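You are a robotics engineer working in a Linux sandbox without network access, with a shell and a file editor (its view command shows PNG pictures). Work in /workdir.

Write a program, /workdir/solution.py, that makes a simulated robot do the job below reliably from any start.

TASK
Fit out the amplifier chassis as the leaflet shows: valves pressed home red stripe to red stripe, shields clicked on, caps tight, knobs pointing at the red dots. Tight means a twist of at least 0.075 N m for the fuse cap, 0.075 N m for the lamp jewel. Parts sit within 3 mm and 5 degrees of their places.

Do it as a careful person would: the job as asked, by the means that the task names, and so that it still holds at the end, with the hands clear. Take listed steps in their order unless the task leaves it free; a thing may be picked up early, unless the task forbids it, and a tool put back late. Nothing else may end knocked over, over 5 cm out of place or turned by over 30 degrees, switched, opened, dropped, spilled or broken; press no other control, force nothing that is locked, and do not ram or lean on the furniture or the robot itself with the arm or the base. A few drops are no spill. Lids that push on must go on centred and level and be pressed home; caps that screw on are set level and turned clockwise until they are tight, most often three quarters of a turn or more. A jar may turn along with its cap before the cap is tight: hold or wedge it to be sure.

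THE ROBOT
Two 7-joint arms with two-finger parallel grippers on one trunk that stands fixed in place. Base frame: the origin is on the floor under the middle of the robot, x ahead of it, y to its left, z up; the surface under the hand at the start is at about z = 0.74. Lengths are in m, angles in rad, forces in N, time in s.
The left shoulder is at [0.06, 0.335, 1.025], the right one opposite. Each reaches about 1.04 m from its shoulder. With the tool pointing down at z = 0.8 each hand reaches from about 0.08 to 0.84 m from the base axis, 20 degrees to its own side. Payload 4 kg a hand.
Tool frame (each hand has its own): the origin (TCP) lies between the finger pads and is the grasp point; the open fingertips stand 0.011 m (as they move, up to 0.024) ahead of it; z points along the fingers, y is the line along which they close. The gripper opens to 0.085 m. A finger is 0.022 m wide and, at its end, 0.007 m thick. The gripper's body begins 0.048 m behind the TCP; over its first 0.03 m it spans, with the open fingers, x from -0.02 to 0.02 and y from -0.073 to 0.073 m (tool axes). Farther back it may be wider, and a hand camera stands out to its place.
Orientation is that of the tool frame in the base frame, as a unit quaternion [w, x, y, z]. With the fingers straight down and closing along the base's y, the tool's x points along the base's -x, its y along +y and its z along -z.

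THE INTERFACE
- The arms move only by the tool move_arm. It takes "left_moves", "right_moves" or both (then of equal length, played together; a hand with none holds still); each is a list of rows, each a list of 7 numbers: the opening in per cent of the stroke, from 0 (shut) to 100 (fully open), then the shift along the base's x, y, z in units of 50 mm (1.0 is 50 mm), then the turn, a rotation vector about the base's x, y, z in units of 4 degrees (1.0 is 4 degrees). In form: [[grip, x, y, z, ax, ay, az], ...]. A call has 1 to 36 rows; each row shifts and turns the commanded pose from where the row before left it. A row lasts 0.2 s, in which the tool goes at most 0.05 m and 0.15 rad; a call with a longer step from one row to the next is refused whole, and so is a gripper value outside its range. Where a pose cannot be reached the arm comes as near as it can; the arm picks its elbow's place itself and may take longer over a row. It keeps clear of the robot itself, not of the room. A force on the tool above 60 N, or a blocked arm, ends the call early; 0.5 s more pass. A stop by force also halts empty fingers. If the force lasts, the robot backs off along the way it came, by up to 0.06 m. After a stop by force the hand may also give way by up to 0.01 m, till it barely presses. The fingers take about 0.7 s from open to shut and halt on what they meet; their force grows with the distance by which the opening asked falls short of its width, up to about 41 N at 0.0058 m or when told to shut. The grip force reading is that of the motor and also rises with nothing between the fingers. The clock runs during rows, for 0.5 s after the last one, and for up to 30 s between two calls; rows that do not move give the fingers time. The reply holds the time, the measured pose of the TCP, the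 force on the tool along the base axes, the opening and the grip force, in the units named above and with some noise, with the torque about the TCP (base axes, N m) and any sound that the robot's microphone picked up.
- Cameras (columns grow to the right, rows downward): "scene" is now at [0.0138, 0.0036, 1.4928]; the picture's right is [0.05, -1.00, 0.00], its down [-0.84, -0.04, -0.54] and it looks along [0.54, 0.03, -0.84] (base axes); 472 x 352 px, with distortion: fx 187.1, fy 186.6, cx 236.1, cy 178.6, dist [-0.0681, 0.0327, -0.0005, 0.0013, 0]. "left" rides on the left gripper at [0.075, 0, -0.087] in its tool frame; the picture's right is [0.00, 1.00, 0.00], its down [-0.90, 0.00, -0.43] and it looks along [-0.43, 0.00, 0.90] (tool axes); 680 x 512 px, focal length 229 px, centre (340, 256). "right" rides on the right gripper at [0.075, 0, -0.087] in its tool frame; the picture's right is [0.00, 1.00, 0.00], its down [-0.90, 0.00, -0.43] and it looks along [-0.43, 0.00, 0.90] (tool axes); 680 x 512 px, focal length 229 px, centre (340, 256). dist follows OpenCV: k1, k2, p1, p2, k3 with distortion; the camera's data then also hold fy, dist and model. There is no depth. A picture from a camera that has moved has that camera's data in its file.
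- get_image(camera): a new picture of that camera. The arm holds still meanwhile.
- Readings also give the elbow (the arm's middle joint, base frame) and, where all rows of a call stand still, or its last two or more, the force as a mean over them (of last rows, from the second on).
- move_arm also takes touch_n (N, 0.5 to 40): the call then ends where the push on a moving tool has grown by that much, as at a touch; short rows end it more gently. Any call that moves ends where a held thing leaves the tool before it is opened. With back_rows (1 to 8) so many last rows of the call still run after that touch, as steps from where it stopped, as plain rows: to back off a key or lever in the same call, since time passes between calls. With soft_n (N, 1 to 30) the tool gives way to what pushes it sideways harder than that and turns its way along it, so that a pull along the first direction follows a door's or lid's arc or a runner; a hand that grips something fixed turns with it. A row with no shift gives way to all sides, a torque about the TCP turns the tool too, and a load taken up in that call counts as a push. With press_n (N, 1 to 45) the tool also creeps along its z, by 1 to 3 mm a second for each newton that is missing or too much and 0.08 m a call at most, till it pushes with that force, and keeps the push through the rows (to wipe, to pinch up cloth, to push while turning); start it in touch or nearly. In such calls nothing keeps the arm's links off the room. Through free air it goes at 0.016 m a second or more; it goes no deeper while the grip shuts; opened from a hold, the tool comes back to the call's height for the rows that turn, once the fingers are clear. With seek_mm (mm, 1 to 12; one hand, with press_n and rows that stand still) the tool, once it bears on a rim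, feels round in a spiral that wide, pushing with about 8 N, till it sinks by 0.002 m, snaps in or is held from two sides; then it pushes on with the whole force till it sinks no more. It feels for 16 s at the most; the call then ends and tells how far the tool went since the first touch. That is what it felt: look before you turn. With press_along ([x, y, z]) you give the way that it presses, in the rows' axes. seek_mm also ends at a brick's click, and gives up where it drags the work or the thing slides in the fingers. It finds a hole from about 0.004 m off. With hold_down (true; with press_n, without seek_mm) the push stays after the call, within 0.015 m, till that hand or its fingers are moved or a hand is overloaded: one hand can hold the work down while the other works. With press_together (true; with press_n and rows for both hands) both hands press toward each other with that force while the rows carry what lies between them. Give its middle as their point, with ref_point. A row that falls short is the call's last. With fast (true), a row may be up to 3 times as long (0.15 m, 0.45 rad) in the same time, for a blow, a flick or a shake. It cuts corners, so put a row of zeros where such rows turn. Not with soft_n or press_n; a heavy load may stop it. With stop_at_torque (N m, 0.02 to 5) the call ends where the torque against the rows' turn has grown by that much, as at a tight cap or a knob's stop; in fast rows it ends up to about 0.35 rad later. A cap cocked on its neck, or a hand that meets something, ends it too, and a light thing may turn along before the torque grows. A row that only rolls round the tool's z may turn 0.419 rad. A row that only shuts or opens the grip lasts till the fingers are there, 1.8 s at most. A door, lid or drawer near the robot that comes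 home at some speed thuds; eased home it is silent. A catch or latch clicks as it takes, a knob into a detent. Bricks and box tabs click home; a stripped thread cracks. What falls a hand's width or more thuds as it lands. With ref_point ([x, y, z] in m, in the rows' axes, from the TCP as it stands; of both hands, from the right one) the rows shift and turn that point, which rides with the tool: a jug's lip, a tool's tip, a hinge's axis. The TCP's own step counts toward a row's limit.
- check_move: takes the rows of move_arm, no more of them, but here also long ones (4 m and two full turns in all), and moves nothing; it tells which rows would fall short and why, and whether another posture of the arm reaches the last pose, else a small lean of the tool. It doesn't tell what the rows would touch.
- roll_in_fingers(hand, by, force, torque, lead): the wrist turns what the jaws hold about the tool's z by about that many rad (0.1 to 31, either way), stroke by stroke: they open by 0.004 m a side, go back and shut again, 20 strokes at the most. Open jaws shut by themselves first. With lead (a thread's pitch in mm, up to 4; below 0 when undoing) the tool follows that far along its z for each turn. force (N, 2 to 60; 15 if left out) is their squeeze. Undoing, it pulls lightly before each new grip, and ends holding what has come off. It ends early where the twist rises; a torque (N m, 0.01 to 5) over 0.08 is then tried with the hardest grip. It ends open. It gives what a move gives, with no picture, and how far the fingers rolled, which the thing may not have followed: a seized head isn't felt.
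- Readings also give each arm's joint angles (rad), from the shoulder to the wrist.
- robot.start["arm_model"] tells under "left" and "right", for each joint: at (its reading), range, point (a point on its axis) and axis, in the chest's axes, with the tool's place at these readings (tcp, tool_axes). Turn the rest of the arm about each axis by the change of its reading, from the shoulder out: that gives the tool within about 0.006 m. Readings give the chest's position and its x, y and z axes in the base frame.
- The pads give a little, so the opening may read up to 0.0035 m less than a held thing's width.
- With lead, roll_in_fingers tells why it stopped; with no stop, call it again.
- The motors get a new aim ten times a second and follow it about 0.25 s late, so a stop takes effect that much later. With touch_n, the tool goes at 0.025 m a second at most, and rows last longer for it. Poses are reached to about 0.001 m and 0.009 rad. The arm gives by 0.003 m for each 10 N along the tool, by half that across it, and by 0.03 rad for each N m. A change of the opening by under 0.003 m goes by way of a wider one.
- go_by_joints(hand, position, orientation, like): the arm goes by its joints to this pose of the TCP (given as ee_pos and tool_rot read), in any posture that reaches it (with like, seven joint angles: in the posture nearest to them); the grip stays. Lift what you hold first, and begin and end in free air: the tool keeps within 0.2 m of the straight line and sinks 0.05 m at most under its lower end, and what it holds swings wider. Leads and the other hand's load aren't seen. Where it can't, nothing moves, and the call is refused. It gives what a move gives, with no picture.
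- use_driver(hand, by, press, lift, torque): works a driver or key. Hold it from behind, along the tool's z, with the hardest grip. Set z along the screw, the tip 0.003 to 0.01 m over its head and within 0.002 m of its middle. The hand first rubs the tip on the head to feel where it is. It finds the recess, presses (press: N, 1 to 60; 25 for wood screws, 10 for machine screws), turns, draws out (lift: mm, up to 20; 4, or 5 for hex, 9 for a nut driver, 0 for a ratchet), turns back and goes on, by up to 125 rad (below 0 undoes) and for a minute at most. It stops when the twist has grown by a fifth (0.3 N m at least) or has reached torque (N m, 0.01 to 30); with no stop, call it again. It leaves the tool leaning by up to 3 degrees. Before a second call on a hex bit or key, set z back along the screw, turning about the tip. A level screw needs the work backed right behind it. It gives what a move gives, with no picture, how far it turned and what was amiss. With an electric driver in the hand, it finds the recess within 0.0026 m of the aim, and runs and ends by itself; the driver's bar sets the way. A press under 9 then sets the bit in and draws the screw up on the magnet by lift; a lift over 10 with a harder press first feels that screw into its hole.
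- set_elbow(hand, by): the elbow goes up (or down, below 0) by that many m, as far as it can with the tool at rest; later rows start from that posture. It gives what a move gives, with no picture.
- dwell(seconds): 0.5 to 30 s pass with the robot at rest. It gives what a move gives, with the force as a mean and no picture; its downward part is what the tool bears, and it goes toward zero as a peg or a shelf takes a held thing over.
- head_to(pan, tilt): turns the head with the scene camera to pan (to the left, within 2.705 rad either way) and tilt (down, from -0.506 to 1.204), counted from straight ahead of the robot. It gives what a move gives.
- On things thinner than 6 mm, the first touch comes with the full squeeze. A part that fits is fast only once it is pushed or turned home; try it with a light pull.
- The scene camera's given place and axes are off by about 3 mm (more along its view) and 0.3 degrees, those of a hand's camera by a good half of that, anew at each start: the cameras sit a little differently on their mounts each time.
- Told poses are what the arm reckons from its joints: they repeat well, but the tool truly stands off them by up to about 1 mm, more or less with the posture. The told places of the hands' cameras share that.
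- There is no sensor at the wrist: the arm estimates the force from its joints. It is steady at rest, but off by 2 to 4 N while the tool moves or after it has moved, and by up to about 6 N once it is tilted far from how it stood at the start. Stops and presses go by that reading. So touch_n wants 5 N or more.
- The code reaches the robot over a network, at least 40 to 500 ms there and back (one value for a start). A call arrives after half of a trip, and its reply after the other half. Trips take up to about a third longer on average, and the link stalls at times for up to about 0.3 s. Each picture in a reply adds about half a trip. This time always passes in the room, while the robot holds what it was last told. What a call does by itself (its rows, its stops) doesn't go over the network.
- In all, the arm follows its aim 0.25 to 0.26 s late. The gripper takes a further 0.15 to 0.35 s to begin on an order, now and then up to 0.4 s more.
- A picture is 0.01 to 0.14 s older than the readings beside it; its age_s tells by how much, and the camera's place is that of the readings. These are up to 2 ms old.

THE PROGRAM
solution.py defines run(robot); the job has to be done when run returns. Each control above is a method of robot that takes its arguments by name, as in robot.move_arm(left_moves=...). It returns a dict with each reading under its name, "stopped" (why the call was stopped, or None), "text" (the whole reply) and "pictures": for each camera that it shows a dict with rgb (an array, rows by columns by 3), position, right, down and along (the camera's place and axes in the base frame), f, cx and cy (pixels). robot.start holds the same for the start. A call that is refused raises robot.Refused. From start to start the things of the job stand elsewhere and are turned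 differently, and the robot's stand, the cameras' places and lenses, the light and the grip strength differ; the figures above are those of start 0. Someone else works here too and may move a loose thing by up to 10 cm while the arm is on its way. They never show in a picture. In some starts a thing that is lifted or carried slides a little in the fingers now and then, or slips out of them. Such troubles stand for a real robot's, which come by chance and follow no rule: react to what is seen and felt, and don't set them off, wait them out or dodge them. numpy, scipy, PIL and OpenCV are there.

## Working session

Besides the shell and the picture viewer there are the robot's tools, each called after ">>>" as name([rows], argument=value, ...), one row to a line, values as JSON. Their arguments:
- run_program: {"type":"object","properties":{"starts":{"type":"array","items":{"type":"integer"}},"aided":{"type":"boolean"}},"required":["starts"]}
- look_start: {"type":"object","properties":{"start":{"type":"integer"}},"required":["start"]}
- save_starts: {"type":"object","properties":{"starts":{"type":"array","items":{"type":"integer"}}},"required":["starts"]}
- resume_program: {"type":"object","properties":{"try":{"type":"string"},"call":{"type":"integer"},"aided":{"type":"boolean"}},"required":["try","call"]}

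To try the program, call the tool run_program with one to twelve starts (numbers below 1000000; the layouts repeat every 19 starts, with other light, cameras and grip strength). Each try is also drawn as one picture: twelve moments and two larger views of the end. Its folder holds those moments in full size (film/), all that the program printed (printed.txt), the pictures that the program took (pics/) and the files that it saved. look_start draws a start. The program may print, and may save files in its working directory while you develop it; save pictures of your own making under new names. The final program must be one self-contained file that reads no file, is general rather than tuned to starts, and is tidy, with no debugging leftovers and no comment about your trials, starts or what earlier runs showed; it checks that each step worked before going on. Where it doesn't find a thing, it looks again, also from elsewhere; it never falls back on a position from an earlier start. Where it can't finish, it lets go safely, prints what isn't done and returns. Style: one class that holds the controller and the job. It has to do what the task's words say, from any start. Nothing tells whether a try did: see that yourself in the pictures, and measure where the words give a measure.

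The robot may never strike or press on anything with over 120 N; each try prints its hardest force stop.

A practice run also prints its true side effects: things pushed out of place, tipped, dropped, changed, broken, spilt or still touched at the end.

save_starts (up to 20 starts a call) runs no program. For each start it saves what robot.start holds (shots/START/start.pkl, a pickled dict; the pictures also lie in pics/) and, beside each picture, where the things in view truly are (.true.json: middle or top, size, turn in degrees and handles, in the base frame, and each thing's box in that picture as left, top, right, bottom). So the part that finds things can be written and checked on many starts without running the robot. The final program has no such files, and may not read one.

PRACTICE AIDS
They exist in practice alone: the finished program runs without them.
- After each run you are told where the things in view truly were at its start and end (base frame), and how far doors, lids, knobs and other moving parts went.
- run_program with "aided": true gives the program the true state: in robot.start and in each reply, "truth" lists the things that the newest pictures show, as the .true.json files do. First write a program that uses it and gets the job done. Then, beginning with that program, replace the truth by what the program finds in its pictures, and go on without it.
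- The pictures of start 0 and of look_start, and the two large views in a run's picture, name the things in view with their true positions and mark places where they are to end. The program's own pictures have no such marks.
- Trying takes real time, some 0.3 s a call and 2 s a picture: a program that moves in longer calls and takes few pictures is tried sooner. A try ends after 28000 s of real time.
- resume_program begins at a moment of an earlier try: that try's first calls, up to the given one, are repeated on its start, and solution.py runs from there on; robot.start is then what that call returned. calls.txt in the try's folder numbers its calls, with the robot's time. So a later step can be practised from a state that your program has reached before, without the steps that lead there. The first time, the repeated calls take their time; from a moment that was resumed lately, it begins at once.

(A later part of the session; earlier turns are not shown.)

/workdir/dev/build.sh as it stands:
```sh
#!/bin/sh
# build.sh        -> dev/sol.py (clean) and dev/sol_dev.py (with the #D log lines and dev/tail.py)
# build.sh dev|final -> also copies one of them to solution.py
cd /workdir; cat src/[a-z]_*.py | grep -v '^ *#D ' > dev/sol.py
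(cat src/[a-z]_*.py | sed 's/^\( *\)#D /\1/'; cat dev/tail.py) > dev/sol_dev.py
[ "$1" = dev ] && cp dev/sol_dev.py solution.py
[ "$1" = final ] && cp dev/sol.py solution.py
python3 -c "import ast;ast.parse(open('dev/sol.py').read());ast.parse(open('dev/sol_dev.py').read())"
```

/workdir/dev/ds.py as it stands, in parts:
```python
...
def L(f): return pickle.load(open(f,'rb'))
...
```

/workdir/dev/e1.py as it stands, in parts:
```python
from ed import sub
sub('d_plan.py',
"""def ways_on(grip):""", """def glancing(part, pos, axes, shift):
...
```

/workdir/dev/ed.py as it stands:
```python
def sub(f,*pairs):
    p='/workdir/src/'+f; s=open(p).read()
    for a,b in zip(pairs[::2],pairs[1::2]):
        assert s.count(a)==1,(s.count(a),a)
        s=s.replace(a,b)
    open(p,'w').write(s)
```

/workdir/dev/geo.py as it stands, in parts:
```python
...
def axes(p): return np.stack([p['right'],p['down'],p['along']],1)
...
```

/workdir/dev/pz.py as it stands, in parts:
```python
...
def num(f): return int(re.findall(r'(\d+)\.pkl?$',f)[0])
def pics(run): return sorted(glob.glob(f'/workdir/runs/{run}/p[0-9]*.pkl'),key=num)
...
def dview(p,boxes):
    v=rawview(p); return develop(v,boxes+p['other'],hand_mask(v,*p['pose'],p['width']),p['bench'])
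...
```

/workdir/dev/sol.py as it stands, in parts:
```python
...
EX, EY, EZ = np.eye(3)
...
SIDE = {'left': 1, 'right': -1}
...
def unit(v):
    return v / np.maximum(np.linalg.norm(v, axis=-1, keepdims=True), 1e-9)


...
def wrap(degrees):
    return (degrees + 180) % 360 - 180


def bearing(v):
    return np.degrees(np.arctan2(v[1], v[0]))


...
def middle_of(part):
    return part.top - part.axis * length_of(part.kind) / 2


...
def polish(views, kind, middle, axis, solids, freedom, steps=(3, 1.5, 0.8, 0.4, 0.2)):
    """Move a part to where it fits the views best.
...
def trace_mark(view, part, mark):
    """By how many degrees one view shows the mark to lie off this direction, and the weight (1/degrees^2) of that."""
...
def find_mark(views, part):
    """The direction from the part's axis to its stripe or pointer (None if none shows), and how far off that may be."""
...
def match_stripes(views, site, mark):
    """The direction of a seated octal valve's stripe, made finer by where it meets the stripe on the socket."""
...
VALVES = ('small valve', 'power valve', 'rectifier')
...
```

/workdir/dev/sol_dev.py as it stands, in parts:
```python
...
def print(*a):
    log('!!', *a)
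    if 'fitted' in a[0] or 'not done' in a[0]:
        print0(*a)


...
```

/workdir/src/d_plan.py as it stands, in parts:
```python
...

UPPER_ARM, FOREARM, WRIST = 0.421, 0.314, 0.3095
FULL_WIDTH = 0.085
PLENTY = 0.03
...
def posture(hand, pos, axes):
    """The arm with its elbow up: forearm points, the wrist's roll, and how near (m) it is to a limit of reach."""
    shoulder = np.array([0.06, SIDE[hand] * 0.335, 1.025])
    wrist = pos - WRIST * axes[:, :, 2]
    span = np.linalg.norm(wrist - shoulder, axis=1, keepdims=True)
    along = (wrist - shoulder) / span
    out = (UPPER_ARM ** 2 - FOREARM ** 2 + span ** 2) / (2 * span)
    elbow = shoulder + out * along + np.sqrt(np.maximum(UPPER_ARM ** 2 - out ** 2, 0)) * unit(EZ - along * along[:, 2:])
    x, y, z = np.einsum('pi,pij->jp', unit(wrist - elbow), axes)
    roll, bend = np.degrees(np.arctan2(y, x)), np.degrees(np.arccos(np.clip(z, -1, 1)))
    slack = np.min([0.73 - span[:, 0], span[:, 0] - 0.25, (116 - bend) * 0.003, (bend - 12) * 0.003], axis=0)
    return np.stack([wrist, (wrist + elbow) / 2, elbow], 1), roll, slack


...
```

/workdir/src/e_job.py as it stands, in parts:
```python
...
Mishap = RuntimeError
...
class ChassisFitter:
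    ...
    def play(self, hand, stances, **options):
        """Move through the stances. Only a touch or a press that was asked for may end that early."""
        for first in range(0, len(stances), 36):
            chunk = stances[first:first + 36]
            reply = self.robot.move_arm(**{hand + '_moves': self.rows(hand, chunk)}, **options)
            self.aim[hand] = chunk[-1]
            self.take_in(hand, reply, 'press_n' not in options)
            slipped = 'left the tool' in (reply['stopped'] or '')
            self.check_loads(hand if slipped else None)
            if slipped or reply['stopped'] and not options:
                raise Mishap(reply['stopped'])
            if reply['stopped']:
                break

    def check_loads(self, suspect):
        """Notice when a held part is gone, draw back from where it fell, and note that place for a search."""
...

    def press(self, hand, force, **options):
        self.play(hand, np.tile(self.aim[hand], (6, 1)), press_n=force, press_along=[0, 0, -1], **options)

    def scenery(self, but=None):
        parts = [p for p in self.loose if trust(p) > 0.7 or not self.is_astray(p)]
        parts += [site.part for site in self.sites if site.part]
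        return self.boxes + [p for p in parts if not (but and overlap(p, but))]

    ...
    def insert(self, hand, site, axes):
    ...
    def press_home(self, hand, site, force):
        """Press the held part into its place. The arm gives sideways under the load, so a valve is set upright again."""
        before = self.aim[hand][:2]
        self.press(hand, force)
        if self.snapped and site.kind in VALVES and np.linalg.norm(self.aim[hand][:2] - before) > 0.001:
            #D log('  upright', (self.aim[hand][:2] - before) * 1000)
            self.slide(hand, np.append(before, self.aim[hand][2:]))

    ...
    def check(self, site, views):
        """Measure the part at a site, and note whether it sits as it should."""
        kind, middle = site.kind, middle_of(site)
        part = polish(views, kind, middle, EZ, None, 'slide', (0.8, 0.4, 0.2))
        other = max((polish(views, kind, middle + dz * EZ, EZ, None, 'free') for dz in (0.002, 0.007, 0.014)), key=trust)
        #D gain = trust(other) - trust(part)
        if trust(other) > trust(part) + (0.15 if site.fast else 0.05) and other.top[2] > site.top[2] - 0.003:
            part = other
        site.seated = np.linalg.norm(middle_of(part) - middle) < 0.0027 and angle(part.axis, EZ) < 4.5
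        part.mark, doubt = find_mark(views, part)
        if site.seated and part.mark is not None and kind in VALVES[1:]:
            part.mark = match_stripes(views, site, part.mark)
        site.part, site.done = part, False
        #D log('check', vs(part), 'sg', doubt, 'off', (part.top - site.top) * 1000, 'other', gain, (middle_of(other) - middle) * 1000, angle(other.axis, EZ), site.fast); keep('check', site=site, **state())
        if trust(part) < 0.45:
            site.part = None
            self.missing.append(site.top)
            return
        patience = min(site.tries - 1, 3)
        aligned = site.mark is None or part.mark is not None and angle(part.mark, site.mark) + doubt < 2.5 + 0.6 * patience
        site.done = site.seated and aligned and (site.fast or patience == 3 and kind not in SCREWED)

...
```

```bash
cd /workdir; for f in runs/02[028]_*/log.txt runs/019_*/log.txt; do awk -v f=$f '/ on (left|right) insert/{on=$0} /hover (power|rect)/{h=1; sub(/.* on /,"",on); printf "%s %s |", substr(f,6,13), on} h&&/  (touch|press|seek|upright) /{s=$0; sub(/^[0-9#]+ +/,"",s); sub(/ \[[^]]*,[^]]*\]$/,"",s); printf " %s",s} h&&/ check |!!/{print ""; h=0}' $f; done | grep -E 'seek|upright' | sed 's/  */ /g' | cut -c1-200
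```

```text
020_start32/l left insert 0.54 [ -0. -0.1 -10. ] | touch [ 0.6 -0.3 5.3] False upright [ 1.4 -0.9] press [ 1.7 -1. -0.2] True
020_start32/l left insert 0.60 [ 0. 0. 70.] | touch [ 1.2 0.1 10.1] False seek [-0.1 -0.1 6.7] False touch [ 0.4 0.3 17.5] False seek [1.3 0.2 3.7] True
020_start32/l left insert 0.72 [ 0.1 -0. 60. ] | touch [0.9 0.7 5.8] False upright [ 0.1 -1.7] press [ 0.9 -0.7 -0.1] True
020_start39/l left insert 0.52 [ 0. -0. 60.] | touch [0.1 0.4 5.6] False upright [ 1.1 -0.6] press [ 0.9 -0. -1.6] True
020_start39/l left insert 0.71 [ 0.1 0. -70. ] | touch [0.7 0.7 5.4] False upright [ 0.6 -1.6] press [ 1.2 -0.4 -1.1] True
020_start39/l left insert 0.73 [ 0. 0. 60.] | touch [-0.1 -0.4 6.3] False upright [ 0.7 -0.8] press [ 0.4 -1.1 -0.3] True
020_start41/l right insert 0.26 [ -0. -0.1 -10. ] | touch [-0. 0.1 8.3] False upright [1.6 0.4] press [ 1.3 0.4 -0.2] True
020_start41/l left insert 0.54 [ 0. -0. 60.] | touch [ 0.2 0.2 23.1] False seek [ 0.3 -1.1 9.8] True
020_start43/l left insert 0.54 [ 0. 0. -10.] | touch [0. 0. 7.6] False upright [ 2.5 -0.4] press [ 2.1 -0.4 0.8] True
020_start46/l right insert 0.26 [ 0. 0.1 -20. ] | touch [-0.4 -0.2 13.4] False seek [ 1.5 0.5 -0.6] True
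020_start46/l left insert 0.54 [-0.3 0.2 60. ] | touch [ 0.9 -0.8 13.8] False seek [-0.3 1.3 -0.8] True
020_start46/l right insert 0.23 [ 0.3 0.1 -60. ] | touch [-0.4 0.3 6.8] False upright [ 1.7 -0.1] press [ 0.9 0.1 -0.5] True
020_start48/l left insert 0.54 [ 0. -0.1 20. ] | touch [ 0.1 -0.5 13.9] False seek [-1. 0. 0.3] True
020_start49/l left insert 0.67 [ 0.1 0. -70. ] | touch [0.4 0. 7.7] False upright [ 0.8 -2.7] press [ 0.8 -1.7 0.4] True
022_start31/l left insert 0.54 [ 0. 0. 60.] | touch [0. 0.1 7.5] False upright [ 1. -1.3] press [ 0.8 -0.9 -0.3] True
022_start36/l left insert 0.58 [-0. -0.1 0. ] | touch [1. 0.6 7.4] False upright [ 1.9 -0.3] press [ 2.7 0.3 -0.6] True
022_start36/l left insert 2.15 [-19.9 -3.5 -80. ] | touch [-0.4 -0.3 6.5] False upright [ 0.4 -1.6] press [-0. -1.7 0.4] True
022_start36/l left insert 2.66 [ 6.8 -18.7 20. ] | touch [ 0.9 0.1 13.6] False seek [-2.7 -1.3 -0.5] True
022_start37/l left insert 1.76 [ -0. -19.9 0. ] | touch [-0.1 -0.6 6.1] False press [ 3.6 -1.2 1.2] False seek [1.5 2.4 0.1] True
022_start37/l left insert 2.28 [-17.2 -9.9 -60. ] | touch [ 0.4 -0.3 5.7] False upright [ 1. -2.3] press [ 1. -2.1 0. ] True
022_start42/l left insert 0.54 [ 0.1 0.5 -10. ] | touch [0.1 0. 8.6] False upright [ 1.5 -0.9] press [ 1.2 -0.6 0.3] True
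022_start42/l left insert 0.62 [0. 0.2 0. ] | touch [0.1 0.7 6.3] False upright [ 0.9 -0.6] press [0.9 0.2 0.2] True
022_start51/l left insert 0.54 [ 0.1 0.3 -10. ] | touch [1. 0.5 5.6] False upright [ 1. -0.4] press [ 1.6 0.4 -0. ] True
022_start51/l left insert 0.60 [-0.1 0.1 70. ] | touch [-0.1 0.1 14.2] False seek [1.6 0.5 0.8] True
022_start58/l left insert 0.71 [ 0. 0. -70.] | touch [-0.1 -0.3 9.6] False seek [ 0.6 -0.1 0.3] True
022_start83/l left insert 0.54 [ 0. 0.2 -10. ] | touch [ 1. -0.2 5. ] False upright [ 0.8 -0.8] press [ 1.6 -0.8 -1. ] True
022_start83/l left insert 0.59 [ -0.2 -0.1 -70. ] | touch [ 0.7 -0.3 5.6] False upright [ 1. -1.8] press [ 1.1 -1.1 -0.2] True
022_start83/l right insert 0.24 [-0. 0. 60.] | touch [0.4 0.2 7.8] False upright [1.6 2. ] press [ 1.3 0.8 -0.2] True
028_start108/ left insert 0.54 [-0. -0.2 0. ] | touch [1. 0.7 5.4] False upright [ 1.1 -0.8] press [ 1.9 0.1 -0.4] True
028_start108/ left insert 0.61 [ 0.1 -0. 70. ] | touch [0.3 0.4 7.5] False upright [ 0.4 -1. ] press [ 0.7 -0.5 1.4] True
028_start109/ left insert 0.57 [ -0. -0. -70.] | touch [-0.5 -1.3 9.4] False seek [-1.5 -0.1 4.9] False touch [-0.1 0.1 15. ] False seek [-0.9 -2.8 1.6] True
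028_start109/ left insert 2.59 [ 17.3 10. -60. ] | touch [ 0.4 -0.4 8.2] False upright [ 0.2 -1.1] press [ 0.5 -1.4 0.1] True
028_start110/ left insert 0.54 [-0. -0.1 0. ] | touch [1. 1.1 5.8] False upright [ 2. -0.9] press [2.6 0.4 0.1] True
028_start110/ left insert 0.60 [ -0.3 -0.1 -70. ] | touch [-0.3 0.5 8. ] False upright [ 0.7 -1.5] press [ 0.3 -0.7 0.2] True
028_start111/ left insert 0.54 [ 0. -0. 10.] | touch [0.9 0.1 4.9] False upright [ 1.2 -0.2] press [ 2. -0.1 -0.8] True
028_start111/ left insert 0.53 [ -0.3 -0.2 -60. ] | touch [ 1.5 -0.3 5.4] False upright [ 0.3 -1.1] press [ 1.7 -1.1 -0.1] True
028_start112/ left insert 0.58 [-0. -0.3 0. ] | touch [ 0.5 -0.3 6. ] False upright [ 1.8 -0.5] press [ 2. -0.6 0.1] True
028_start113/ left insert 1.76 [ -0. -19.9 0. ] | touch [0.9 0.5 5.6] False upright [ 1.7 -0.5] press [ 2.3 0.3 -0.3] True
028_start113/ left insert 1.91 [-18.7 -6.8 -70. ] | touch [-0.8 -0.7 12.1] False seek [ 0.1 -0.1 -0.2] True
028_start113/ left insert 2.28 [-17.4 -10. -60. ] | touch [ 0.1 -0.8 8.2] False press [ 2.5 -4.1 3.3] False seek [ 2.3 -4.7 1.4] False
028_start113/ left insert 2.80 [-15.1 -12.7 130. ] | touch [0.5 0.6 2.8] False upright [ 1.7 -2.4] press [ 1.5 -1. -3. ] True
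028_start200/ left insert 0.54 [-0. 0. 20.] | touch [0. 1. 8.2] False upright [ 1. -0.5] press [ 1. 0.5 -0.7] True
028_start200/ left insert 0.66 [-0.2 0. 80. ] | touch [0.4 0.3 6.2] False upright [ 0.7 -2.1] press [ 0.9 -0.7 -0.5] True
028_start200/ left insert 0.72 [-0.1 0.1 60. ] | touch [-0.3 -0.5 8.1] False upright [ 0.8 -0.6] press [ 0.3 -0.8 -0.6] True
028_start242/ left insert 1.05 [ 0. -0.1 10. ] | touch [0.4 1.1 5. ] False upright [ 0.8 -1.2] press [ 1. 0.1 -0.1] True
028_start242/ right insert 0.24 [ 0.1 0.1 -60. ] | touch [ 0.9 -0.3 12.3] False seek [ 2.7 -1.6 -0.8] True
019_start33/l left insert 0.54 [-0.1 0.3 10. ] | touch [-0.5 -0.5 9.4] False seek [ 0.4 -1.3 0.2] True
019_start33/l right insert 0.27 [ -0. -0. -50.] | touch [-0. -0.6 9.1] False seek [-0.2 0.8 3.4] False touch [-0.1 0.5 7.5] False press [ 0.3 0.3 -0.2] True
019_start40/l left insert 2.11 [20.1 -0. 90. ] | touch [-0.6 1.3 11.5] False seek [-0.5 2. -0. ] True
019_start45/l right insert 0.23 [ 0. -0. 60.] | touch [-0.6 0.8 13.5] False seek [0.7 0.4 0.4] True
```

```bash
cd /workdir; export OMP_NUM_THREADS=1 OPENBLAS_NUM_THREADS=1; cat dev/ds.py | head -20; cat > dev/q41.py <<'E'
from pz import *
# truth yaw (+90) at the end: y=-18, -68, -122
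T={'028_start108':(1,-1,-1),'028_start200':(0,0,0),'028_start242':(0,-1,1),'028_start109':(0,0,-4),'028_start110':(0,-2,0),'028_start111':(1,-1,1),'028_start112':(-1,1,0),'028_start113':(2,0,1),'028_start114':(1,-1,0)}
rows=[]
for run,t in T.items():
    last={}
    for f in sorted(glob.glob(f'/workdir/runs/{run}/check_*.pk'),key=num):
        d=L(f); s=d['site']
        if s.kind in VALVES[1:]: last[int(round((s.top-d['origin'])[1]*1000))]=(f,d)
    for y,tr in zip((-18,-68,-122),t):
        f,d=last[min(last,key=lambda k:abs(k-y))]; s=d['site']
        ps=[L(p) for p in pics(run) if num(p)<=num(f)][-3:]
        views=[dview(p,d['boxes']) for p in ps]
        part=s.part; m,sg=find_mark(views,part); mm=match_stripes(views,s,m)
        per=[]
        for v in views:
            pp=polish([v], part.kind, middle_of(part), part.axis, None, 'sidle', (0.25, 0.1)); a,w=trace_mark(v,pp,m)
            per.append(f'{wrap(bearing(v.pos-s.top)-180):4.0f}:{wrap(bearing(m)-180)+a-tr:5.1f}/{w**-.5:.1f}')
        e=(wrap(bearing(m)-180)-tr, wrap(bearing(mm)-180)-tr); rows.append(e)
        print(run[9:],y,tr,f'{e[0]:5.1f} {e[1]:5.1f} sg {sg:.2f}',(part.top-s.top)[:2]*1000,*per)
r=np.array(rows); print([ (w,round(float(np.sqrt((((1-w)*r[:,0]+w*r[:,1])**2).mean())),2)) for w in (0,.25,.5,.75,1,1.25)])
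E
cd dev; python q41.py
```

```text
import os
import sys,glob,pickle,os,time,numpy as np
sys.path.insert(0,'/workdir/dev')
from sol import *
def folder(k): return os.path.dirname(sorted(glob.glob(f'/workdir/runs/*_start{k}/sur_left0.pkl'))[-1])
from PIL import Image
np.set_printoptions(precision=2,suppress=True,linewidth=200)
def L(f): return pickle.load(open(f,'rb'))
C=L('/workdir/dev/C.pk'); T=L('/workdir/dev/T.pk')
N={'fuse':'fuse','pilot bulb':'bulb','fuse cap':'fuse cap','lamp jewel':'jewel','small valve':'small valve','valve shield':'shield','power valve':'power valve','rectifier valve':'rectifier','amplifier knob':'knob'}
def origin(k): o=C[k]['left'][1]; return np.array([o[0],o[1],.7965])
def mount(k,h): return C[k][h][0]
def mk(p,m,boxes,dz=0):
    v=make_view(p,m); v.pos=v.pos-EZ*dz; return develop(v,boxes,hand_mask(v,p['tcp'],p['R'],p['width']),np.array([4.9,.19,.4]))
def simple_boxes(o): return [box('chassis',(-83,-152,-56),(95,152,0),o)]
def sviews(k,boxes=None,hands=('left','right')):
    return [mk(L(f'{folder(k)}/sur_{h}{i}.pkl'),mount(k,h),boxes or simple_boxes(origin(k)),C[k][h][1][2]-.7965) for h in hands for i in range(14)]
def save(a,f='/workdir/v/a.png'): Image.fromarray(np.clip(a,0,255).astype('uint8')).save(f)
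import __main__
class Refused(Exception): pass
108 -18 1   1.4   0.1 sg 0.68 [-0.6  0. ]   70: 11.0/2.1    0:  0.3/0.7 -118:  3.5/8.2
108 -68 -1   1.1   0.9 sg 0.49 [2. 0.]    1: -0.5/0.7   -3:  2.4/0.7 -156:  4.2/3.6
108 -122 -1   1.8   0.9 sg 0.53 [ 1.  -0.4]   63:  3.4/1.4   -2:  1.7/0.6  -90: -3.6/2.8
200 -18 0   0.5   1.3 sg 0.62 [ 0.  -0.8]   75:  6.5/2.0    1:  0.1/0.7 -137: -4.3/3.2
200 -68 0  -1.0   0.6 sg 0.43 [ 2.  -0.6]   18: -3.3/1.3   -3: -1.5/0.7   -1: -0.1/0.6
200 -122 0   1.3   0.7 sg 0.59 [0.8 0. ]   55:  4.5/1.5   -5:  0.5/0.7 -114:  5.1/4.1
242 -18 0   0.6   0.4 sg 0.57 [-0.6  0. ]   14:  4.8/1.1   -5: -1.3/0.7 -174:  0.2/2.0
242 -68 -1   0.7   1.2 sg 0.48 [1.2 0. ]    9:  2.0/1.0    2:  0.4/0.6  167: -0.2/1.1
242 -122 1   0.2   0.5 sg 0.57 [0.6 0.2]  -54: -5.6/1.6    2:  1.0/0.6  118:  9.8/6.3
109 -18 0   0.4  -0.3 sg 0.69 [-1.4  0.4]  -62:  1.7/1.9    6:  0.2/0.8  154:  1.3/3.9
109 -68 0   1.7   0.9 sg 0.64 [0.8 0.6]   23:  3.1/1.3   -4:  1.3/0.7 -152:  2.0/3.4
109 -122 -4   2.1   2.0 sg 0.52 [1.  0.6]  -65: -2.4/1.3    0:  3.1/0.6 -141: -0.2/2.3
110 -18 0  -0.8  -0.1 sg 0.70 [ 0.2 -1. ]  -68:  2.3/2.0    6: -1.4/0.8  155:  3.0/3.5
110 -68 -2  -1.3   0.9 sg 0.53 [ 2.  -0.2]    4: -0.1/0.9    8: -0.4/0.9   15: -3.9/1.0
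110 -122 0  -0.4   0.2 sg 0.42 [ 1.6 -0.2]   56: -0.4/1.3    1:  0.0/0.6  176: -1.1/0.7
111 -18 1  -0.8  -0.2 sg 0.56 [ 1.  -0.2]  -64: -0.8/1.7    1: -0.8/0.6  150: -0.8/4.0
111 -68 -1  -1.1  -0.2 sg 0.45 [ 1.6 -0.6]   13:  1.1/1.2   -8: -2.3/0.8   -3: -1.0/0.6
111 -122 1  -0.5  -1.3 sg 0.49 [1.2 0.6]  -54: -2.7/1.3   -3: -0.2/0.6  172:  0.1/1.3
112 -18 -1   0.5   0.4 sg 0.53 [1.6 0. ]    4:  0.5/0.8   -5:  0.5/0.7 -116:  1.0/9.9
112 -68 1  -0.5  -0.3 sg 0.62 [ 1.  -0.2]  -81: -3.9/3.0   -2: -0.3/0.6 -137: -0.7/4.2
112 -122 0   0.6   0.2 sg 0.47 [0.8 0.2]   26: -0.3/1.0   -2:  0.9/0.6  -83: -0.4/1.7
113 -18 2  -2.9  -0.3 sg 0.74 [ 1.6 -1.6]  -71:  0.6/3.1    7: -3.4/0.8  -92:  3.5/3.9
113 -68 0  -0.9   0.1 sg 0.54 [ 1.8 -1. ]    3: -1.1/0.7  105: 14.6/4.4    7: -1.1/0.8
113 -122 1   2.2   1.0 sg 0.47 [ 2.4 -1. ]   -1:  1.1/0.7  126:  7.4/2.3    8:  2.7/0.7
114 -18 1   1.4   0.8 sg 0.69 [0.2 0.8]   71:  1.6/2.1   -5:  1.3/0.7  113:  2.9/5.4
114 -68 -1  -0.2   0.3 sg 0.43 [ 1.2 -0.6]   10:  0.7/1.0   -5: -1.4/0.7   -3:  0.4/0.6
114 -122 0   1.1   0.9 sg 0.51 [-0.6 -0.2]   62:  4.4/1.6   -0:  0.9/0.6 -144: -1.1/1.8
[(0, 1.22), (0.25, 1.05), (0.5, 0.9), (0.75, 0.81), (1, 0.78), (1.25, 0.82)]
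```

```bash
cd /workdir; cat > /tmp/e.py <<'E'
import sys; sys.path.insert(0,'/workdir/dev')
from ed import sub
sub('e_job.py',
"""            slipped = 'left the tool' in (reply['stopped'] or '')
            self.check_loads(hand if slipped else None)
            if slipped or reply['stopped'] and not options:
                raise Mishap(reply['stopped'])
""","""            slipped = 'left the tool' in (reply['stopped'] or '')
            unforeseen = self.held[hand] if slipped else reply['stopped'] and not options
            self.check_loads(hand if slipped else None)
            if unforeseen:
                raise Mishap(reply['stopped'])
""",
"""    def press(self, hand, force, **options):
        self.play(hand, np.tile(self.aim[hand], (6, 1)), press_n=force, press_along=[0, 0, -1], **options)
""","""    def press(self, hand, force, **options):
        \"\"\"Press down. A stretched arm gives outward under a heavy load, so a hard push leans toward the shoulder.\"\"\"
        inward = (SHOULDER[hand] - self.aim[hand][:3]) * [1, 1, 0]
        lean = 0.5 * max(np.linalg.norm(inward) - 0.47, 0) * (force > 20)
        along = unit(lean * unit(inward) - EZ).tolist()
        self.play(hand, np.tile(self.aim[hand], (6, 1)), press_n=force, press_along=along, **options)
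""",
"""        \"\"\"Press the held part into its place. The arm gives sideways under the load, so a valve is set upright again.\"\"\"
""","""        \"\"\"Press the held part into its place, and set a valve upright again if that has pushed it aslant.\"\"\"
""",
"doubt < 2.5 + 0.6 * patience","doubt < 2.2 + 0.7 * patience")
sub('d_plan.py',
"""UPPER_ARM, FOREARM, WRIST = 0.421, 0.314, 0.3095
""","""SHOULDER = {hand: np.array([0.06, side * 0.335, 1.025]) for hand, side in SIDE.items()}
UPPER_ARM, FOREARM, WRIST = 0.421, 0.314, 0.3095
""",
"""    shoulder = np.array([0.06, SIDE[hand] * 0.335, 1.025])
    wrist = pos - WRIST * axes[:, :, 2]
""","""    shoulder, wrist = SHOULDER[hand], pos - WRIST * axes[:, :, 2]
""")
E
python /tmp/e.py; sh dev/build.sh dev
```

```text
(no output)
```

>>> run_program(starts=[115,116,117,118,131,132,150,151,119])

```text
start 115: the program ran to its end; ended at 1569 s after 1005 calls; force stops 0; side effects: none; picture: runs/029_start115/film.png
truly, at the start (base frame, m): fuse middle [0.413, 0.322, 0.76], turned -96.0 degrees; pilot bulb middle [0.356, 0.273, 0.753], turned 149.0 degrees; fuse cap middle [0.437, -0.18, 0.749], turned 176.0 degrees; lamp jewel middle [0.348, -0.042, 0.751], turned -131.0 degrees; small valve middle [0.524, 0.259, 0.782], turned -131.0 degrees; small valve middle [0.449, 0.412, 0.769], turned 25.0 degrees; small valve middle [0.418, 0.206, 0.75], turned 145.0 degrees; valve shield middle [0.612, -0.19, 0.773], turned 95.0 degrees; valve shield middle [0.664, -0.244, 0.773], turned 19.0 degrees; valve shield middle [0.555, -0.158, 0.773], turned -92.0 degrees; power valve middle [0.658, 0.307, 0.781], turned -53.0 degrees; power valve middle [0.582, 0.253, 0.787], turned -151.0 degrees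; rectifier valve middle [0.53, 0.311, 0.794], turned -71.0 degrees; amplifier knob middle [0.401, -0.08, 0.748], turned -18.0 degrees; amplifier knob middle [0.552, -0.259, 0.748], turned -167.0 degrees; amplifier knob middle [0.351, -0.089, 0.748], turned -44.0 degrees
truly, at the end (base frame, m): fuse cap middle [0.457, -0.072, 0.823], turned 27.0 degrees; lamp jewel middle [0.457, -0.022, 0.818], turned 88.0 degrees; valve shield middle [0.515, 0.085, 0.83], turned -75.0 degrees; valve shield middle [0.515, 0.13, 0.83], turned -61.0 degrees; valve shield middle [0.515, 0.175, 0.83], turned -22.0 degrees; power valve middle [0.516, 0.032, 0.838], turned -89.0 degrees; power valve middle [0.516, -0.018, 0.838], turned -90.0 degrees; rectifier valve middle [0.515, -0.072, 0.845], turned -91.0 degrees; amplifier knob middle [0.457, 0.076, 0.807], turned -90.0 degrees; amplifier knob middle [0.457, 0.03, 0.807], turned -90.0 degrees; amplifier knob middle [0.457, 0.168, 0.807], turned -90.0 degrees; amplifier knob middle [0.457, 0.122, 0.807], turned -91.0 degrees; machine head middle [0.423, -0.649, 0.746], turned -100.0 degrees; machine head middle [0.423, -0.578, 0.746], turned -82.0 degrees; black power lead middle [0.365, 0.533, 0.743]; tuning button middle [0.377, -0.518, 0.744], turned -75.0 degrees
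all parts are fitted

start 116: the program ran to its end; ended at 1443 s after 906 calls; force stops 0; side effects: none; picture: runs/029_start116/film.png
truly, at the start (base frame, m): fuse middle [0.325, 0.266, 0.76], turned -90.0 degrees; pilot bulb middle [0.276, 0.204, 0.745], turned -92.0 degrees; fuse cap middle [0.284, -0.095, 0.749], turned -84.0 degrees; lamp jewel middle [0.291, -0.264, 0.751], turned -1.0 degrees; small valve middle [0.448, 0.179, 0.769], turned -2.0 degrees; small valve middle [0.401, 0.365, 0.769], turned -86.0 degrees; small valve middle [0.384, 0.214, 0.782], turned -70.0 degrees; valve shield middle [0.505, -0.184, 0.773], turned -91.0 degrees; valve shield middle [0.516, -0.301, 0.773], turned 90.0 degrees; valve shield middle [0.47, -0.239, 0.773], turned -89.0 degrees; power valve middle [0.64, 0.244, 0.781], turned 95.0 degrees; power valve middle [0.5, 0.214, 0.787], turned -145.0 degrees; rectifier valve middle [0.436, 0.316, 0.757], turned -92.0 degrees; amplifier knob middle [0.405, -0.225, 0.748], turned 114.0 degrees; amplifier knob middle [0.306, -0.212, 0.748], turned -144.0 degrees; amplifier knob middle [0.35, -0.224, 0.748], turned -8.0 degrees
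truly, at the end (base frame, m): fuse cap middle [0.357, -0.122, 0.823], turned -141.0 degrees; lamp jewel middle [0.357, -0.072, 0.818], turned -23.0 degrees; valve shield middle [0.415, 0.125, 0.83], turned -40.0 degrees; valve shield middle [0.415, 0.035, 0.83], turned 40.0 degrees; valve shield middle [0.415, 0.08, 0.83], turned 151.0 degrees; power valve middle [0.415, -0.018, 0.838], turned -90.0 degrees; power valve middle [0.415, -0.068, 0.838], turned -90.0 degrees; rectifier valve middle [0.415, -0.122, 0.845], turned -91.0 degrees; amplifier knob middle [0.357, 0.072, 0.807], turned -88.0 degrees; amplifier knob middle [0.357, 0.026, 0.807], turned -89.0 degrees; amplifier knob middle [0.357, 0.118, 0.807], turned -90.0 degrees; amplifier knob middle [0.357, -0.02, 0.807], turned -91.0 degrees; machine head middle [0.323, -0.628, 0.746], turned -82.0 degrees; machine head middle [0.323, -0.699, 0.746], turned -100.0 degrees; pedalboard middle [0.491, 0.584, 0.779], turned -90.0 degrees; tuning button middle [0.277, -0.568, 0.744], turned -75.0 degrees
all parts are fitted

start 117: the program ran to its end; ended at 1563 s after 885 calls; force stops 0; side effects: none; picture: runs/029_start117/film.png
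truly, at the start (base frame, m): fuse middle [0.339, 0.211, 0.76], turned -90.0 degrees; pilot bulb middle [0.327, 0.259, 0.745], turned -160.0 degrees; fuse cap middle [0.31, -0.181, 0.749], turned 154.0 degrees; lamp jewel middle [0.33, -0.026, 0.751], turned -141.0 degrees; small valve middle [0.456, 0.159, 0.782], turned -125.0 degrees; small valve middle [0.371, 0.246, 0.769], turned 110.0 degrees; small valve middle [0.398, 0.159, 0.782], turned -70.0 degrees; valve shield middle [0.513, -0.284, 0.773], turned -101.0 degrees; valve shield middle [0.572, -0.357, 0.773], turned -77.0 degrees; valve shield middle [0.559, -0.278, 0.773], turned -176.0 degrees; power valve middle [0.631, 0.235, 0.781], turned -94.0 degrees; power valve middle [0.514, 0.158, 0.787], turned -145.0 degrees; rectifier valve middle [0.425, 0.278, 0.758], turned 110.0 degrees; amplifier knob middle [0.418, -0.269, 0.748], turned -66.0 degrees; amplifier knob middle [0.467, -0.308, 0.748], turned 96.0 degrees; amplifier knob middle [0.368, -0.244, 0.748], turned -13.0 degrees
truly, at the end (base frame, m): fuse cap middle [0.407, -0.172, 0.823], turned -61.0 degrees; lamp jewel middle [0.407, -0.122, 0.818], turned -77.0 degrees; small valve middle [0.465, -0.015, 0.83], turned -91.0 degrees; valve shield middle [0.465, 0.03, 0.83], turned 29.0 degrees; valve shield middle [0.465, -0.015, 0.83], turned 132.0 degrees; valve shield middle [0.465, 0.075, 0.83], turned -145.0 degrees; power valve middle [0.465, -0.068, 0.838], turned -90.0 degrees; power valve middle [0.466, -0.118, 0.838], turned -91.0 degrees; rectifier valve middle [0.465, -0.172, 0.845], turned -90.0 degrees; amplifier knob middle [0.407, 0.022, 0.807], turned -90.0 degrees; amplifier knob middle [0.407, -0.07, 0.807],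 turned -89.0 degrees; amplifier knob middle [0.407, 0.068, 0.807], turned -90.0 degrees; amplifier knob middle [0.407, -0.024, 0.807], turned -90.0 degrees; tuning button middle [0.327, -0.617, 0.744], turned -75.0 degrees; machine head middle [0.373, -0.678, 0.746], turned -82.0 degrees; tuning button middle [0.326, -0.556, 0.744], turned -90.0 degrees
all parts are fitted

start 118: the program ran to its end; ended at 1412 s after 837 calls; force stops 0; side effects: none; picture: runs/029_start118/film.png
truly, at the start (base frame, m): fuse middle [0.351, 0.277, 0.76], turned -92.0 degrees; pilot bulb middle [0.353, 0.34, 0.753], turned -61.0 degrees; fuse cap middle [0.455, -0.222, 0.749], turned 98.0 degrees; lamp jewel middle [0.339, -0.328, 0.751], turned 18.0 degrees; small valve middle [0.466, 0.222, 0.782], turned -127.0 degrees; small valve middle [0.448, 0.338, 0.769], turned -35.0 degrees; small valve middle [0.408, 0.224, 0.782], turned -72.0 degrees; valve shield middle [0.562, -0.217, 0.773], turned -88.0 degrees; valve shield middle [0.543, -0.303, 0.773], turned 48.0 degrees; valve shield middle [0.513, -0.195, 0.773], turned -114.0 degrees; power valve middle [0.526, 0.272, 0.787], turned -52.0 degrees; power valve middle [0.524, 0.22, 0.787], turned -147.0 degrees; rectifier valve middle [0.468, 0.274, 0.794], turned -67.0 degrees; amplifier knob middle [0.513, -0.25, 0.748], turned 91.0 degrees; amplifier knob middle [0.48, -0.288, 0.748], turned 1.0 degrees; amplifier knob middle [0.293, -0.179, 0.748], turned -179.0 degrees
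truly, at the end (base frame, m): fuse cap middle [0.407, -0.122, 0.823], turned 65.0 degrees; lamp jewel middle [0.407, -0.072, 0.818], turned 33.0 degrees; valve shield middle [0.465, 0.08, 0.83], turned -68.0 degrees; valve shield middle [0.465, 0.035, 0.83], turned -73.0 degrees; valve shield middle [0.465, 0.125, 0.83], turned -75.0 degrees; power valve middle [0.465, -0.018, 0.838], turned -90.0 degrees; power valve middle [0.465, -0.068, 0.838], turned -91.0 degrees; rectifier valve middle [0.465, -0.122, 0.845], turned -91.0 degrees; amplifier knob middle [0.407, 0.026, 0.807], turned -90.0 degrees; amplifier knob middle [0.407, -0.02, 0.807], turned -90.0 degrees; amplifier knob middle [0.407, 0.072, 0.807], turned -90.0 degrees; amplifier knob middle [0.407, 0.118, 0.807], turned -91.0 degrees; machine head middle [0.373, -0.628, 0.746], turned -82.0 degrees; tuning button middle [0.327, -0.568, 0.744], turned -75.0 degrees; machine head middle [0.373, -0.699, 0.746], turned -100.0 degrees; tuning button middle [0.326, -0.506, 0.744], turned -90.0 degrees
all parts are fitted

start 131: the program ran to its end; ended at 1288 s after 800 calls; force stops 0; side effects: none; picture: runs/029_start131/film.png
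truly, at the start (base frame, m): fuse middle [0.525, 0.266, 0.76], turned -90.0 degrees; pilot bulb middle [0.518, 0.178, 0.753], turned 67.0 degrees; fuse cap middle [0.519, -0.182, 0.749], turned 70.0 degrees; lamp jewel middle [0.715, -0.314, 0.751], turned 96.0 degrees; small valve middle [0.642, 0.214, 0.782], turned -125.0 degrees; small valve middle [0.613, 0.328, 0.769], turned -47.0 degrees; small valve middle [0.55, 0.172, 0.776], turned -170.0 degrees; valve shield middle [0.709, -0.253, 0.773], turned -89.0 degrees; valve shield middle [0.771, -0.307, 0.773], turned 159.0 degrees; valve shield middle [0.698, -0.207, 0.773], turned -103.0 degrees; power valve middle [0.794, 0.253, 0.781], turned -67.0 degrees; power valve middle [0.7, 0.214, 0.787], turned -145.0 degrees; rectifier valve middle [0.642, 0.266, 0.794], turned -65.0 degrees; amplifier knob middle [0.629, -0.212, 0.748], turned -58.0 degrees; amplifier knob middle [0.564, -0.248, 0.748], turned 5.0 degrees; amplifier knob middle [0.614, -0.271, 0.748], turned -80.0 degrees
truly, at the end (base frame, m): fuse cap middle [0.557, -0.122, 0.823], turned 88.0 degrees; lamp jewel middle [0.557, -0.072, 0.818], turned 134.0 degrees; valve shield middle [0.615, 0.035, 0.83], turned -19.0 degrees; valve shield middle [0.615, 0.125, 0.83], turned 168.0 degrees; valve shield middle [0.615, 0.08, 0.83], turned -74.0 degrees; power valve middle [0.616, -0.068, 0.838], turned -91.0 degrees; power valve middle [0.615, -0.018, 0.838], turned -91.0 degrees; rectifier valve middle [0.615, -0.122, 0.845], turned -90.0 degrees; amplifier knob middle [0.557, 0.072, 0.807], turned -89.0 degrees; amplifier knob middle [0.557, -0.02, 0.807], turned -91.0 degrees; amplifier knob middle [0.557, 0.118, 0.807], turned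 -89.0 degrees; amplifier knob middle [0.557, 0.026, 0.807], turned -90.0 degrees; tuning button middle [0.477, -0.568, 0.744], turned -75.0 degrees; tuning button middle [0.476, -0.506, 0.744], turned -90.0 degrees; machine head middle [0.523, -0.628, 0.746], turned -82.0 degrees; black power lead middle [0.465, 0.483, 0.743]
all parts are fitted

start 132: the program ran to its end; ended at 876 s after 623 calls; force stops 0; side effects: none; picture: runs/029_start132/film.png
truly, at the start (base frame, m): fuse middle [0.57, 0.218, 0.76], turned -88.0 degrees; pilot bulb middle [0.55, -0.134, 0.753], turned 70.0 degrees; fuse cap middle [0.51, -0.226, 0.749], turned -95.0 degrees; lamp jewel middle [0.545, -0.167, 0.751], turned -179.0 degrees; small valve middle [0.689, 0.171, 0.782], turned -123.0 degrees; small valve middle [0.629, 0.22, 0.782], turned -28.0 degrees; small valve middle [0.631, 0.168, 0.782], turned -68.0 degrees; valve shield middle [0.834, -0.326, 0.773], turned -177.0 degrees; valve shield middle [0.782, -0.325, 0.773], turned 80.0 degrees; valve shield middle [0.738, -0.272, 0.773], turned 100.0 degrees; power valve middle [0.814, 0.277, 0.781], turned 23.0 degrees; power valve middle [0.747, 0.173, 0.787], turned -143.0 degrees; rectifier valve middle [0.686, 0.223, 0.794], turned -63.0 degrees; amplifier knob middle [0.649, -0.292, 0.748], turned -28.0 degrees; amplifier knob middle [0.729, -0.336, 0.748], turned 89.0 degrees; amplifier knob middle [0.613, -0.244, 0.748], turned -31.0 degrees
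truly, at the end (base frame, m): fuse middle [0.57, 0.218, 0.76], turned -88.0 degrees; pilot bulb middle [0.607, -0.122, 0.81], turned -11.0 degrees; fuse cap middle [0.51, -0.226, 0.749], turned -95.0 degrees; lamp jewel middle [0.545, -0.167, 0.751], turned -179.0 degrees; small valve middle [0.689, 0.171, 0.782], turned -123.0 degrees; small valve middle [0.629, 0.22, 0.782], turned -28.0 degrees; small valve middle [0.631, 0.168, 0.782], turned -68.0 degrees; valve shield middle [0.834, -0.326, 0.773], turned -177.0 degrees; valve shield middle [0.782, -0.325, 0.773], turned 80.0 degrees; valve shield middle [0.738, -0.272, 0.773], turned 100.0 degrees; power valve middle [0.814, 0.277, 0.781], turned 23.0 degrees; power valve middle [0.747, 0.173, 0.787], turned -143.0 degrees; rectifier valve middle [0.686, 0.223, 0.794], turned -63.0 degrees; amplifier knob middle [0.569, -0.35, 0.748], turned -80.0 degrees; tuning button middle [0.527, -0.618, 0.744], turned -75.0 degrees; tuning button middle [0.526, -0.556, 0.744], turned -90.0 degrees
not done: fuse, jewel, fuse cap, small valve, shield, power valve, rectifier, knob

start 150: the program ran to its end; ended at 1623 s after 824 calls; force stops 0; side effects: none; picture: runs/029_start150/film.png
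truly, at the start (base frame, m): fuse middle [0.525, 0.266, 0.76], turned -90.0 degrees; pilot bulb middle [0.518, 0.178, 0.753], turned 67.0 degrees; fuse cap middle [0.519, -0.182, 0.749], turned 70.0 degrees; lamp jewel middle [0.715, -0.314, 0.751], turned 96.0 degrees; small valve middle [0.642, 0.214, 0.782], turned -125.0 degrees; small valve middle [0.613, 0.328, 0.769], turned -47.0 degrees; small valve middle [0.55, 0.172, 0.776], turned -170.0 degrees; valve shield middle [0.709, -0.253, 0.773], turned -89.0 degrees; valve shield middle [0.771, -0.306, 0.773], turned 159.0 degrees; valve shield middle [0.698, -0.207, 0.773], turned -103.0 degrees; power valve middle [0.794, 0.253, 0.781], turned -67.0 degrees; power valve middle [0.7, 0.214, 0.787], turned -145.0 degrees; rectifier valve middle [0.642, 0.266, 0.794], turned -65.0 degrees; amplifier knob middle [0.629, -0.212, 0.748], turned -58.0 degrees; amplifier knob middle [0.565, -0.247, 0.748], turned 5.0 degrees; amplifier knob middle [0.614, -0.271, 0.748], turned -80.0 degrees
truly, at the end (base frame, m): fuse cap middle [0.557, -0.122, 0.823], turned 121.0 degrees; lamp jewel middle [0.557, -0.072, 0.818], turned 24.0 degrees; valve shield middle [0.615, 0.08, 0.83], turned -120.0 degrees; valve shield middle [0.615, 0.125, 0.83], turned -130.0 degrees; valve shield middle [0.615, 0.035, 0.83], turned 7.0 degrees; power valve middle [0.615, -0.068, 0.838], turned -90.0 degrees; power valve middle [0.615, -0.018, 0.838], turned -92.0 degrees; rectifier valve middle [0.615, -0.122, 0.845], turned -90.0 degrees; amplifier knob middle [0.557, -0.02, 0.807], turned -90.0 degrees; amplifier knob middle [0.557, 0.026, 0.807], turned -90.0 degrees; amplifier knob middle [0.557, 0.072, 0.807], turned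 -91.0 degrees; amplifier knob middle [0.557, 0.118, 0.807], turned -90.0 degrees; tuning button middle [0.477, -0.567, 0.744], turned -75.0 degrees; tuning button middle [0.476, -0.506, 0.744], turned -90.0 degrees; machine head middle [0.523, -0.628, 0.746], turned -82.0 degrees; black power lead middle [0.465, 0.483, 0.743]
all parts are fitted

start 151: the program ran to its end; ended at 1226 s after 803 calls; force stops 0; side effects: none; picture: runs/029_start151/film.png
truly, at the start (base frame, m): fuse middle [0.57, 0.218, 0.76], turned -88.0 degrees; pilot bulb middle [0.55, -0.134, 0.753], turned 70.0 degrees; fuse cap middle [0.51, -0.226, 0.749], turned -95.0 degrees; lamp jewel middle [0.545, -0.167, 0.751], turned -179.0 degrees; small valve middle [0.689, 0.171, 0.782], turned -123.0 degrees; small valve middle [0.629, 0.22, 0.782], turned -28.0 degrees; small valve middle [0.631, 0.168, 0.782], turned -68.0 degrees; valve shield middle [0.834, -0.326, 0.773], turned -177.0 degrees; valve shield middle [0.782, -0.325, 0.773], turned 80.0 degrees; valve shield middle [0.738, -0.272, 0.773], turned 100.0 degrees; power valve middle [0.814, 0.277, 0.781], turned 23.0 degrees; power valve middle [0.747, 0.173, 0.787], turned -143.0 degrees; rectifier valve middle [0.686, 0.223, 0.794], turned -63.0 degrees; amplifier knob middle [0.649, -0.292, 0.748], turned -28.0 degrees; amplifier knob middle [0.729, -0.336, 0.748], turned 89.0 degrees; amplifier knob middle [0.613, -0.244, 0.748], turned -31.0 degrees
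truly, at the end (base frame, m): fuse cap middle [0.607, -0.172, 0.823], turned -79.0 degrees; lamp jewel middle [0.607, -0.122, 0.818], turned -162.0 degrees; valve shield middle [0.665, 0.075, 0.83], turned -118.0 degrees; valve shield middle [0.665, 0.03, 0.83], turned 162.0 degrees; valve shield middle [0.665, -0.015, 0.83], turned -140.0 degrees; power valve middle [0.665, -0.068, 0.838], turned -90.0 degrees; power valve middle [0.665, -0.118, 0.838], turned -89.0 degrees; rectifier valve middle [0.665, -0.172, 0.845], turned -89.0 degrees; amplifier knob middle [0.607, 0.022, 0.807], turned -92.0 degrees; amplifier knob middle [0.607, -0.024, 0.807], turned -91.0 degrees; amplifier knob middle [0.607, 0.068, 0.807], turned -89.0 degrees; amplifier knob middle [0.607, -0.07, 0.807], turned -90.0 degrees; tuning button middle [0.527, -0.618, 0.744], turned -75.0 degrees; tuning button middle [0.526, -0.556, 0.744], turned -90.0 degrees; tuning button middle [0.527, -0.495, 0.744], turned -102.0 degrees; machine head middle [0.573, -0.678, 0.746], turned -82.0 degrees
all parts are fitted

start 119: the program ran to its end; ended at 1461 s after 891 calls; force stops 0; side effects: none; picture: runs/029_start119/film.png
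truly, at the start (base frame, m): fuse middle [0.391, 0.255, 0.76], turned -88.0 degrees; pilot bulb middle [0.32, 0.058, 0.753], turned 34.0 degrees; fuse cap middle [0.35, -0.116, 0.749], turned -40.0 degrees; lamp jewel middle [0.383, 0.109, 0.751], turned -14.0 degrees; small valve middle [0.509, 0.206, 0.782], turned -123.0 degrees; small valve middle [0.487, 0.352, 0.769], turned 36.0 degrees; small valve middle [0.451, 0.205, 0.782], turned -68.0 degrees; valve shield middle [0.694, -0.253, 0.773], turned 67.0 degrees; valve shield middle [0.627, -0.256, 0.773], turned -70.0 degrees; valve shield middle [0.574, -0.207, 0.773], turned -95.0 degrees; power valve middle [0.649, 0.253, 0.755], turned 82.0 degrees; power valve middle [0.567, 0.208, 0.787], turned -143.0 degrees; rectifier valve middle [0.727, 0.342, 0.757], turned -127.0 degrees; amplifier knob middle [0.507, -0.223, 0.748], turned -75.0 degrees; amplifier knob middle [0.403, -0.294, 0.748], turned 105.0 degrees; amplifier knob middle [0.459, -0.2, 0.748], turned 33.0 degrees
truly, at the end (base frame, m): fuse cap middle [0.457, -0.122, 0.823], turned 178.0 degrees; lamp jewel middle [0.457, -0.072, 0.818], turned 116.0 degrees; valve shield middle [0.515, 0.125, 0.83], turned -104.0 degrees; valve shield middle [0.515, 0.08, 0.83], turned -20.0 degrees; valve shield middle [0.515, 0.035, 0.83], turned 15.0 degrees; power valve middle [0.515, -0.018, 0.838], turned -88.0 degrees; power valve middle [0.515, -0.068, 0.838], turned -90.0 degrees; rectifier valve middle [0.515, -0.122, 0.845], turned -90.0 degrees; amplifier knob middle [0.457, -0.02, 0.807], turned -90.0 degrees; amplifier knob middle [0.457, 0.072, 0.807], turned -90.0 degrees; amplifier knob middle [0.457, 0.118, 0.807], turned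 -90.0 degrees; amplifier knob middle [0.457, 0.026, 0.807], turned -90.0 degrees; tuning button middle [0.377, -0.568, 0.744], turned -75.0 degrees; machine head middle [0.423, -0.628, 0.746], turned -82.0 degrees; machine head middle [0.423, -0.699, 0.746], turned -100.0 degrees; tuning button middle [0.376, -0.506, 0.744], turned -90.0 degrees
all parts are fitted
```

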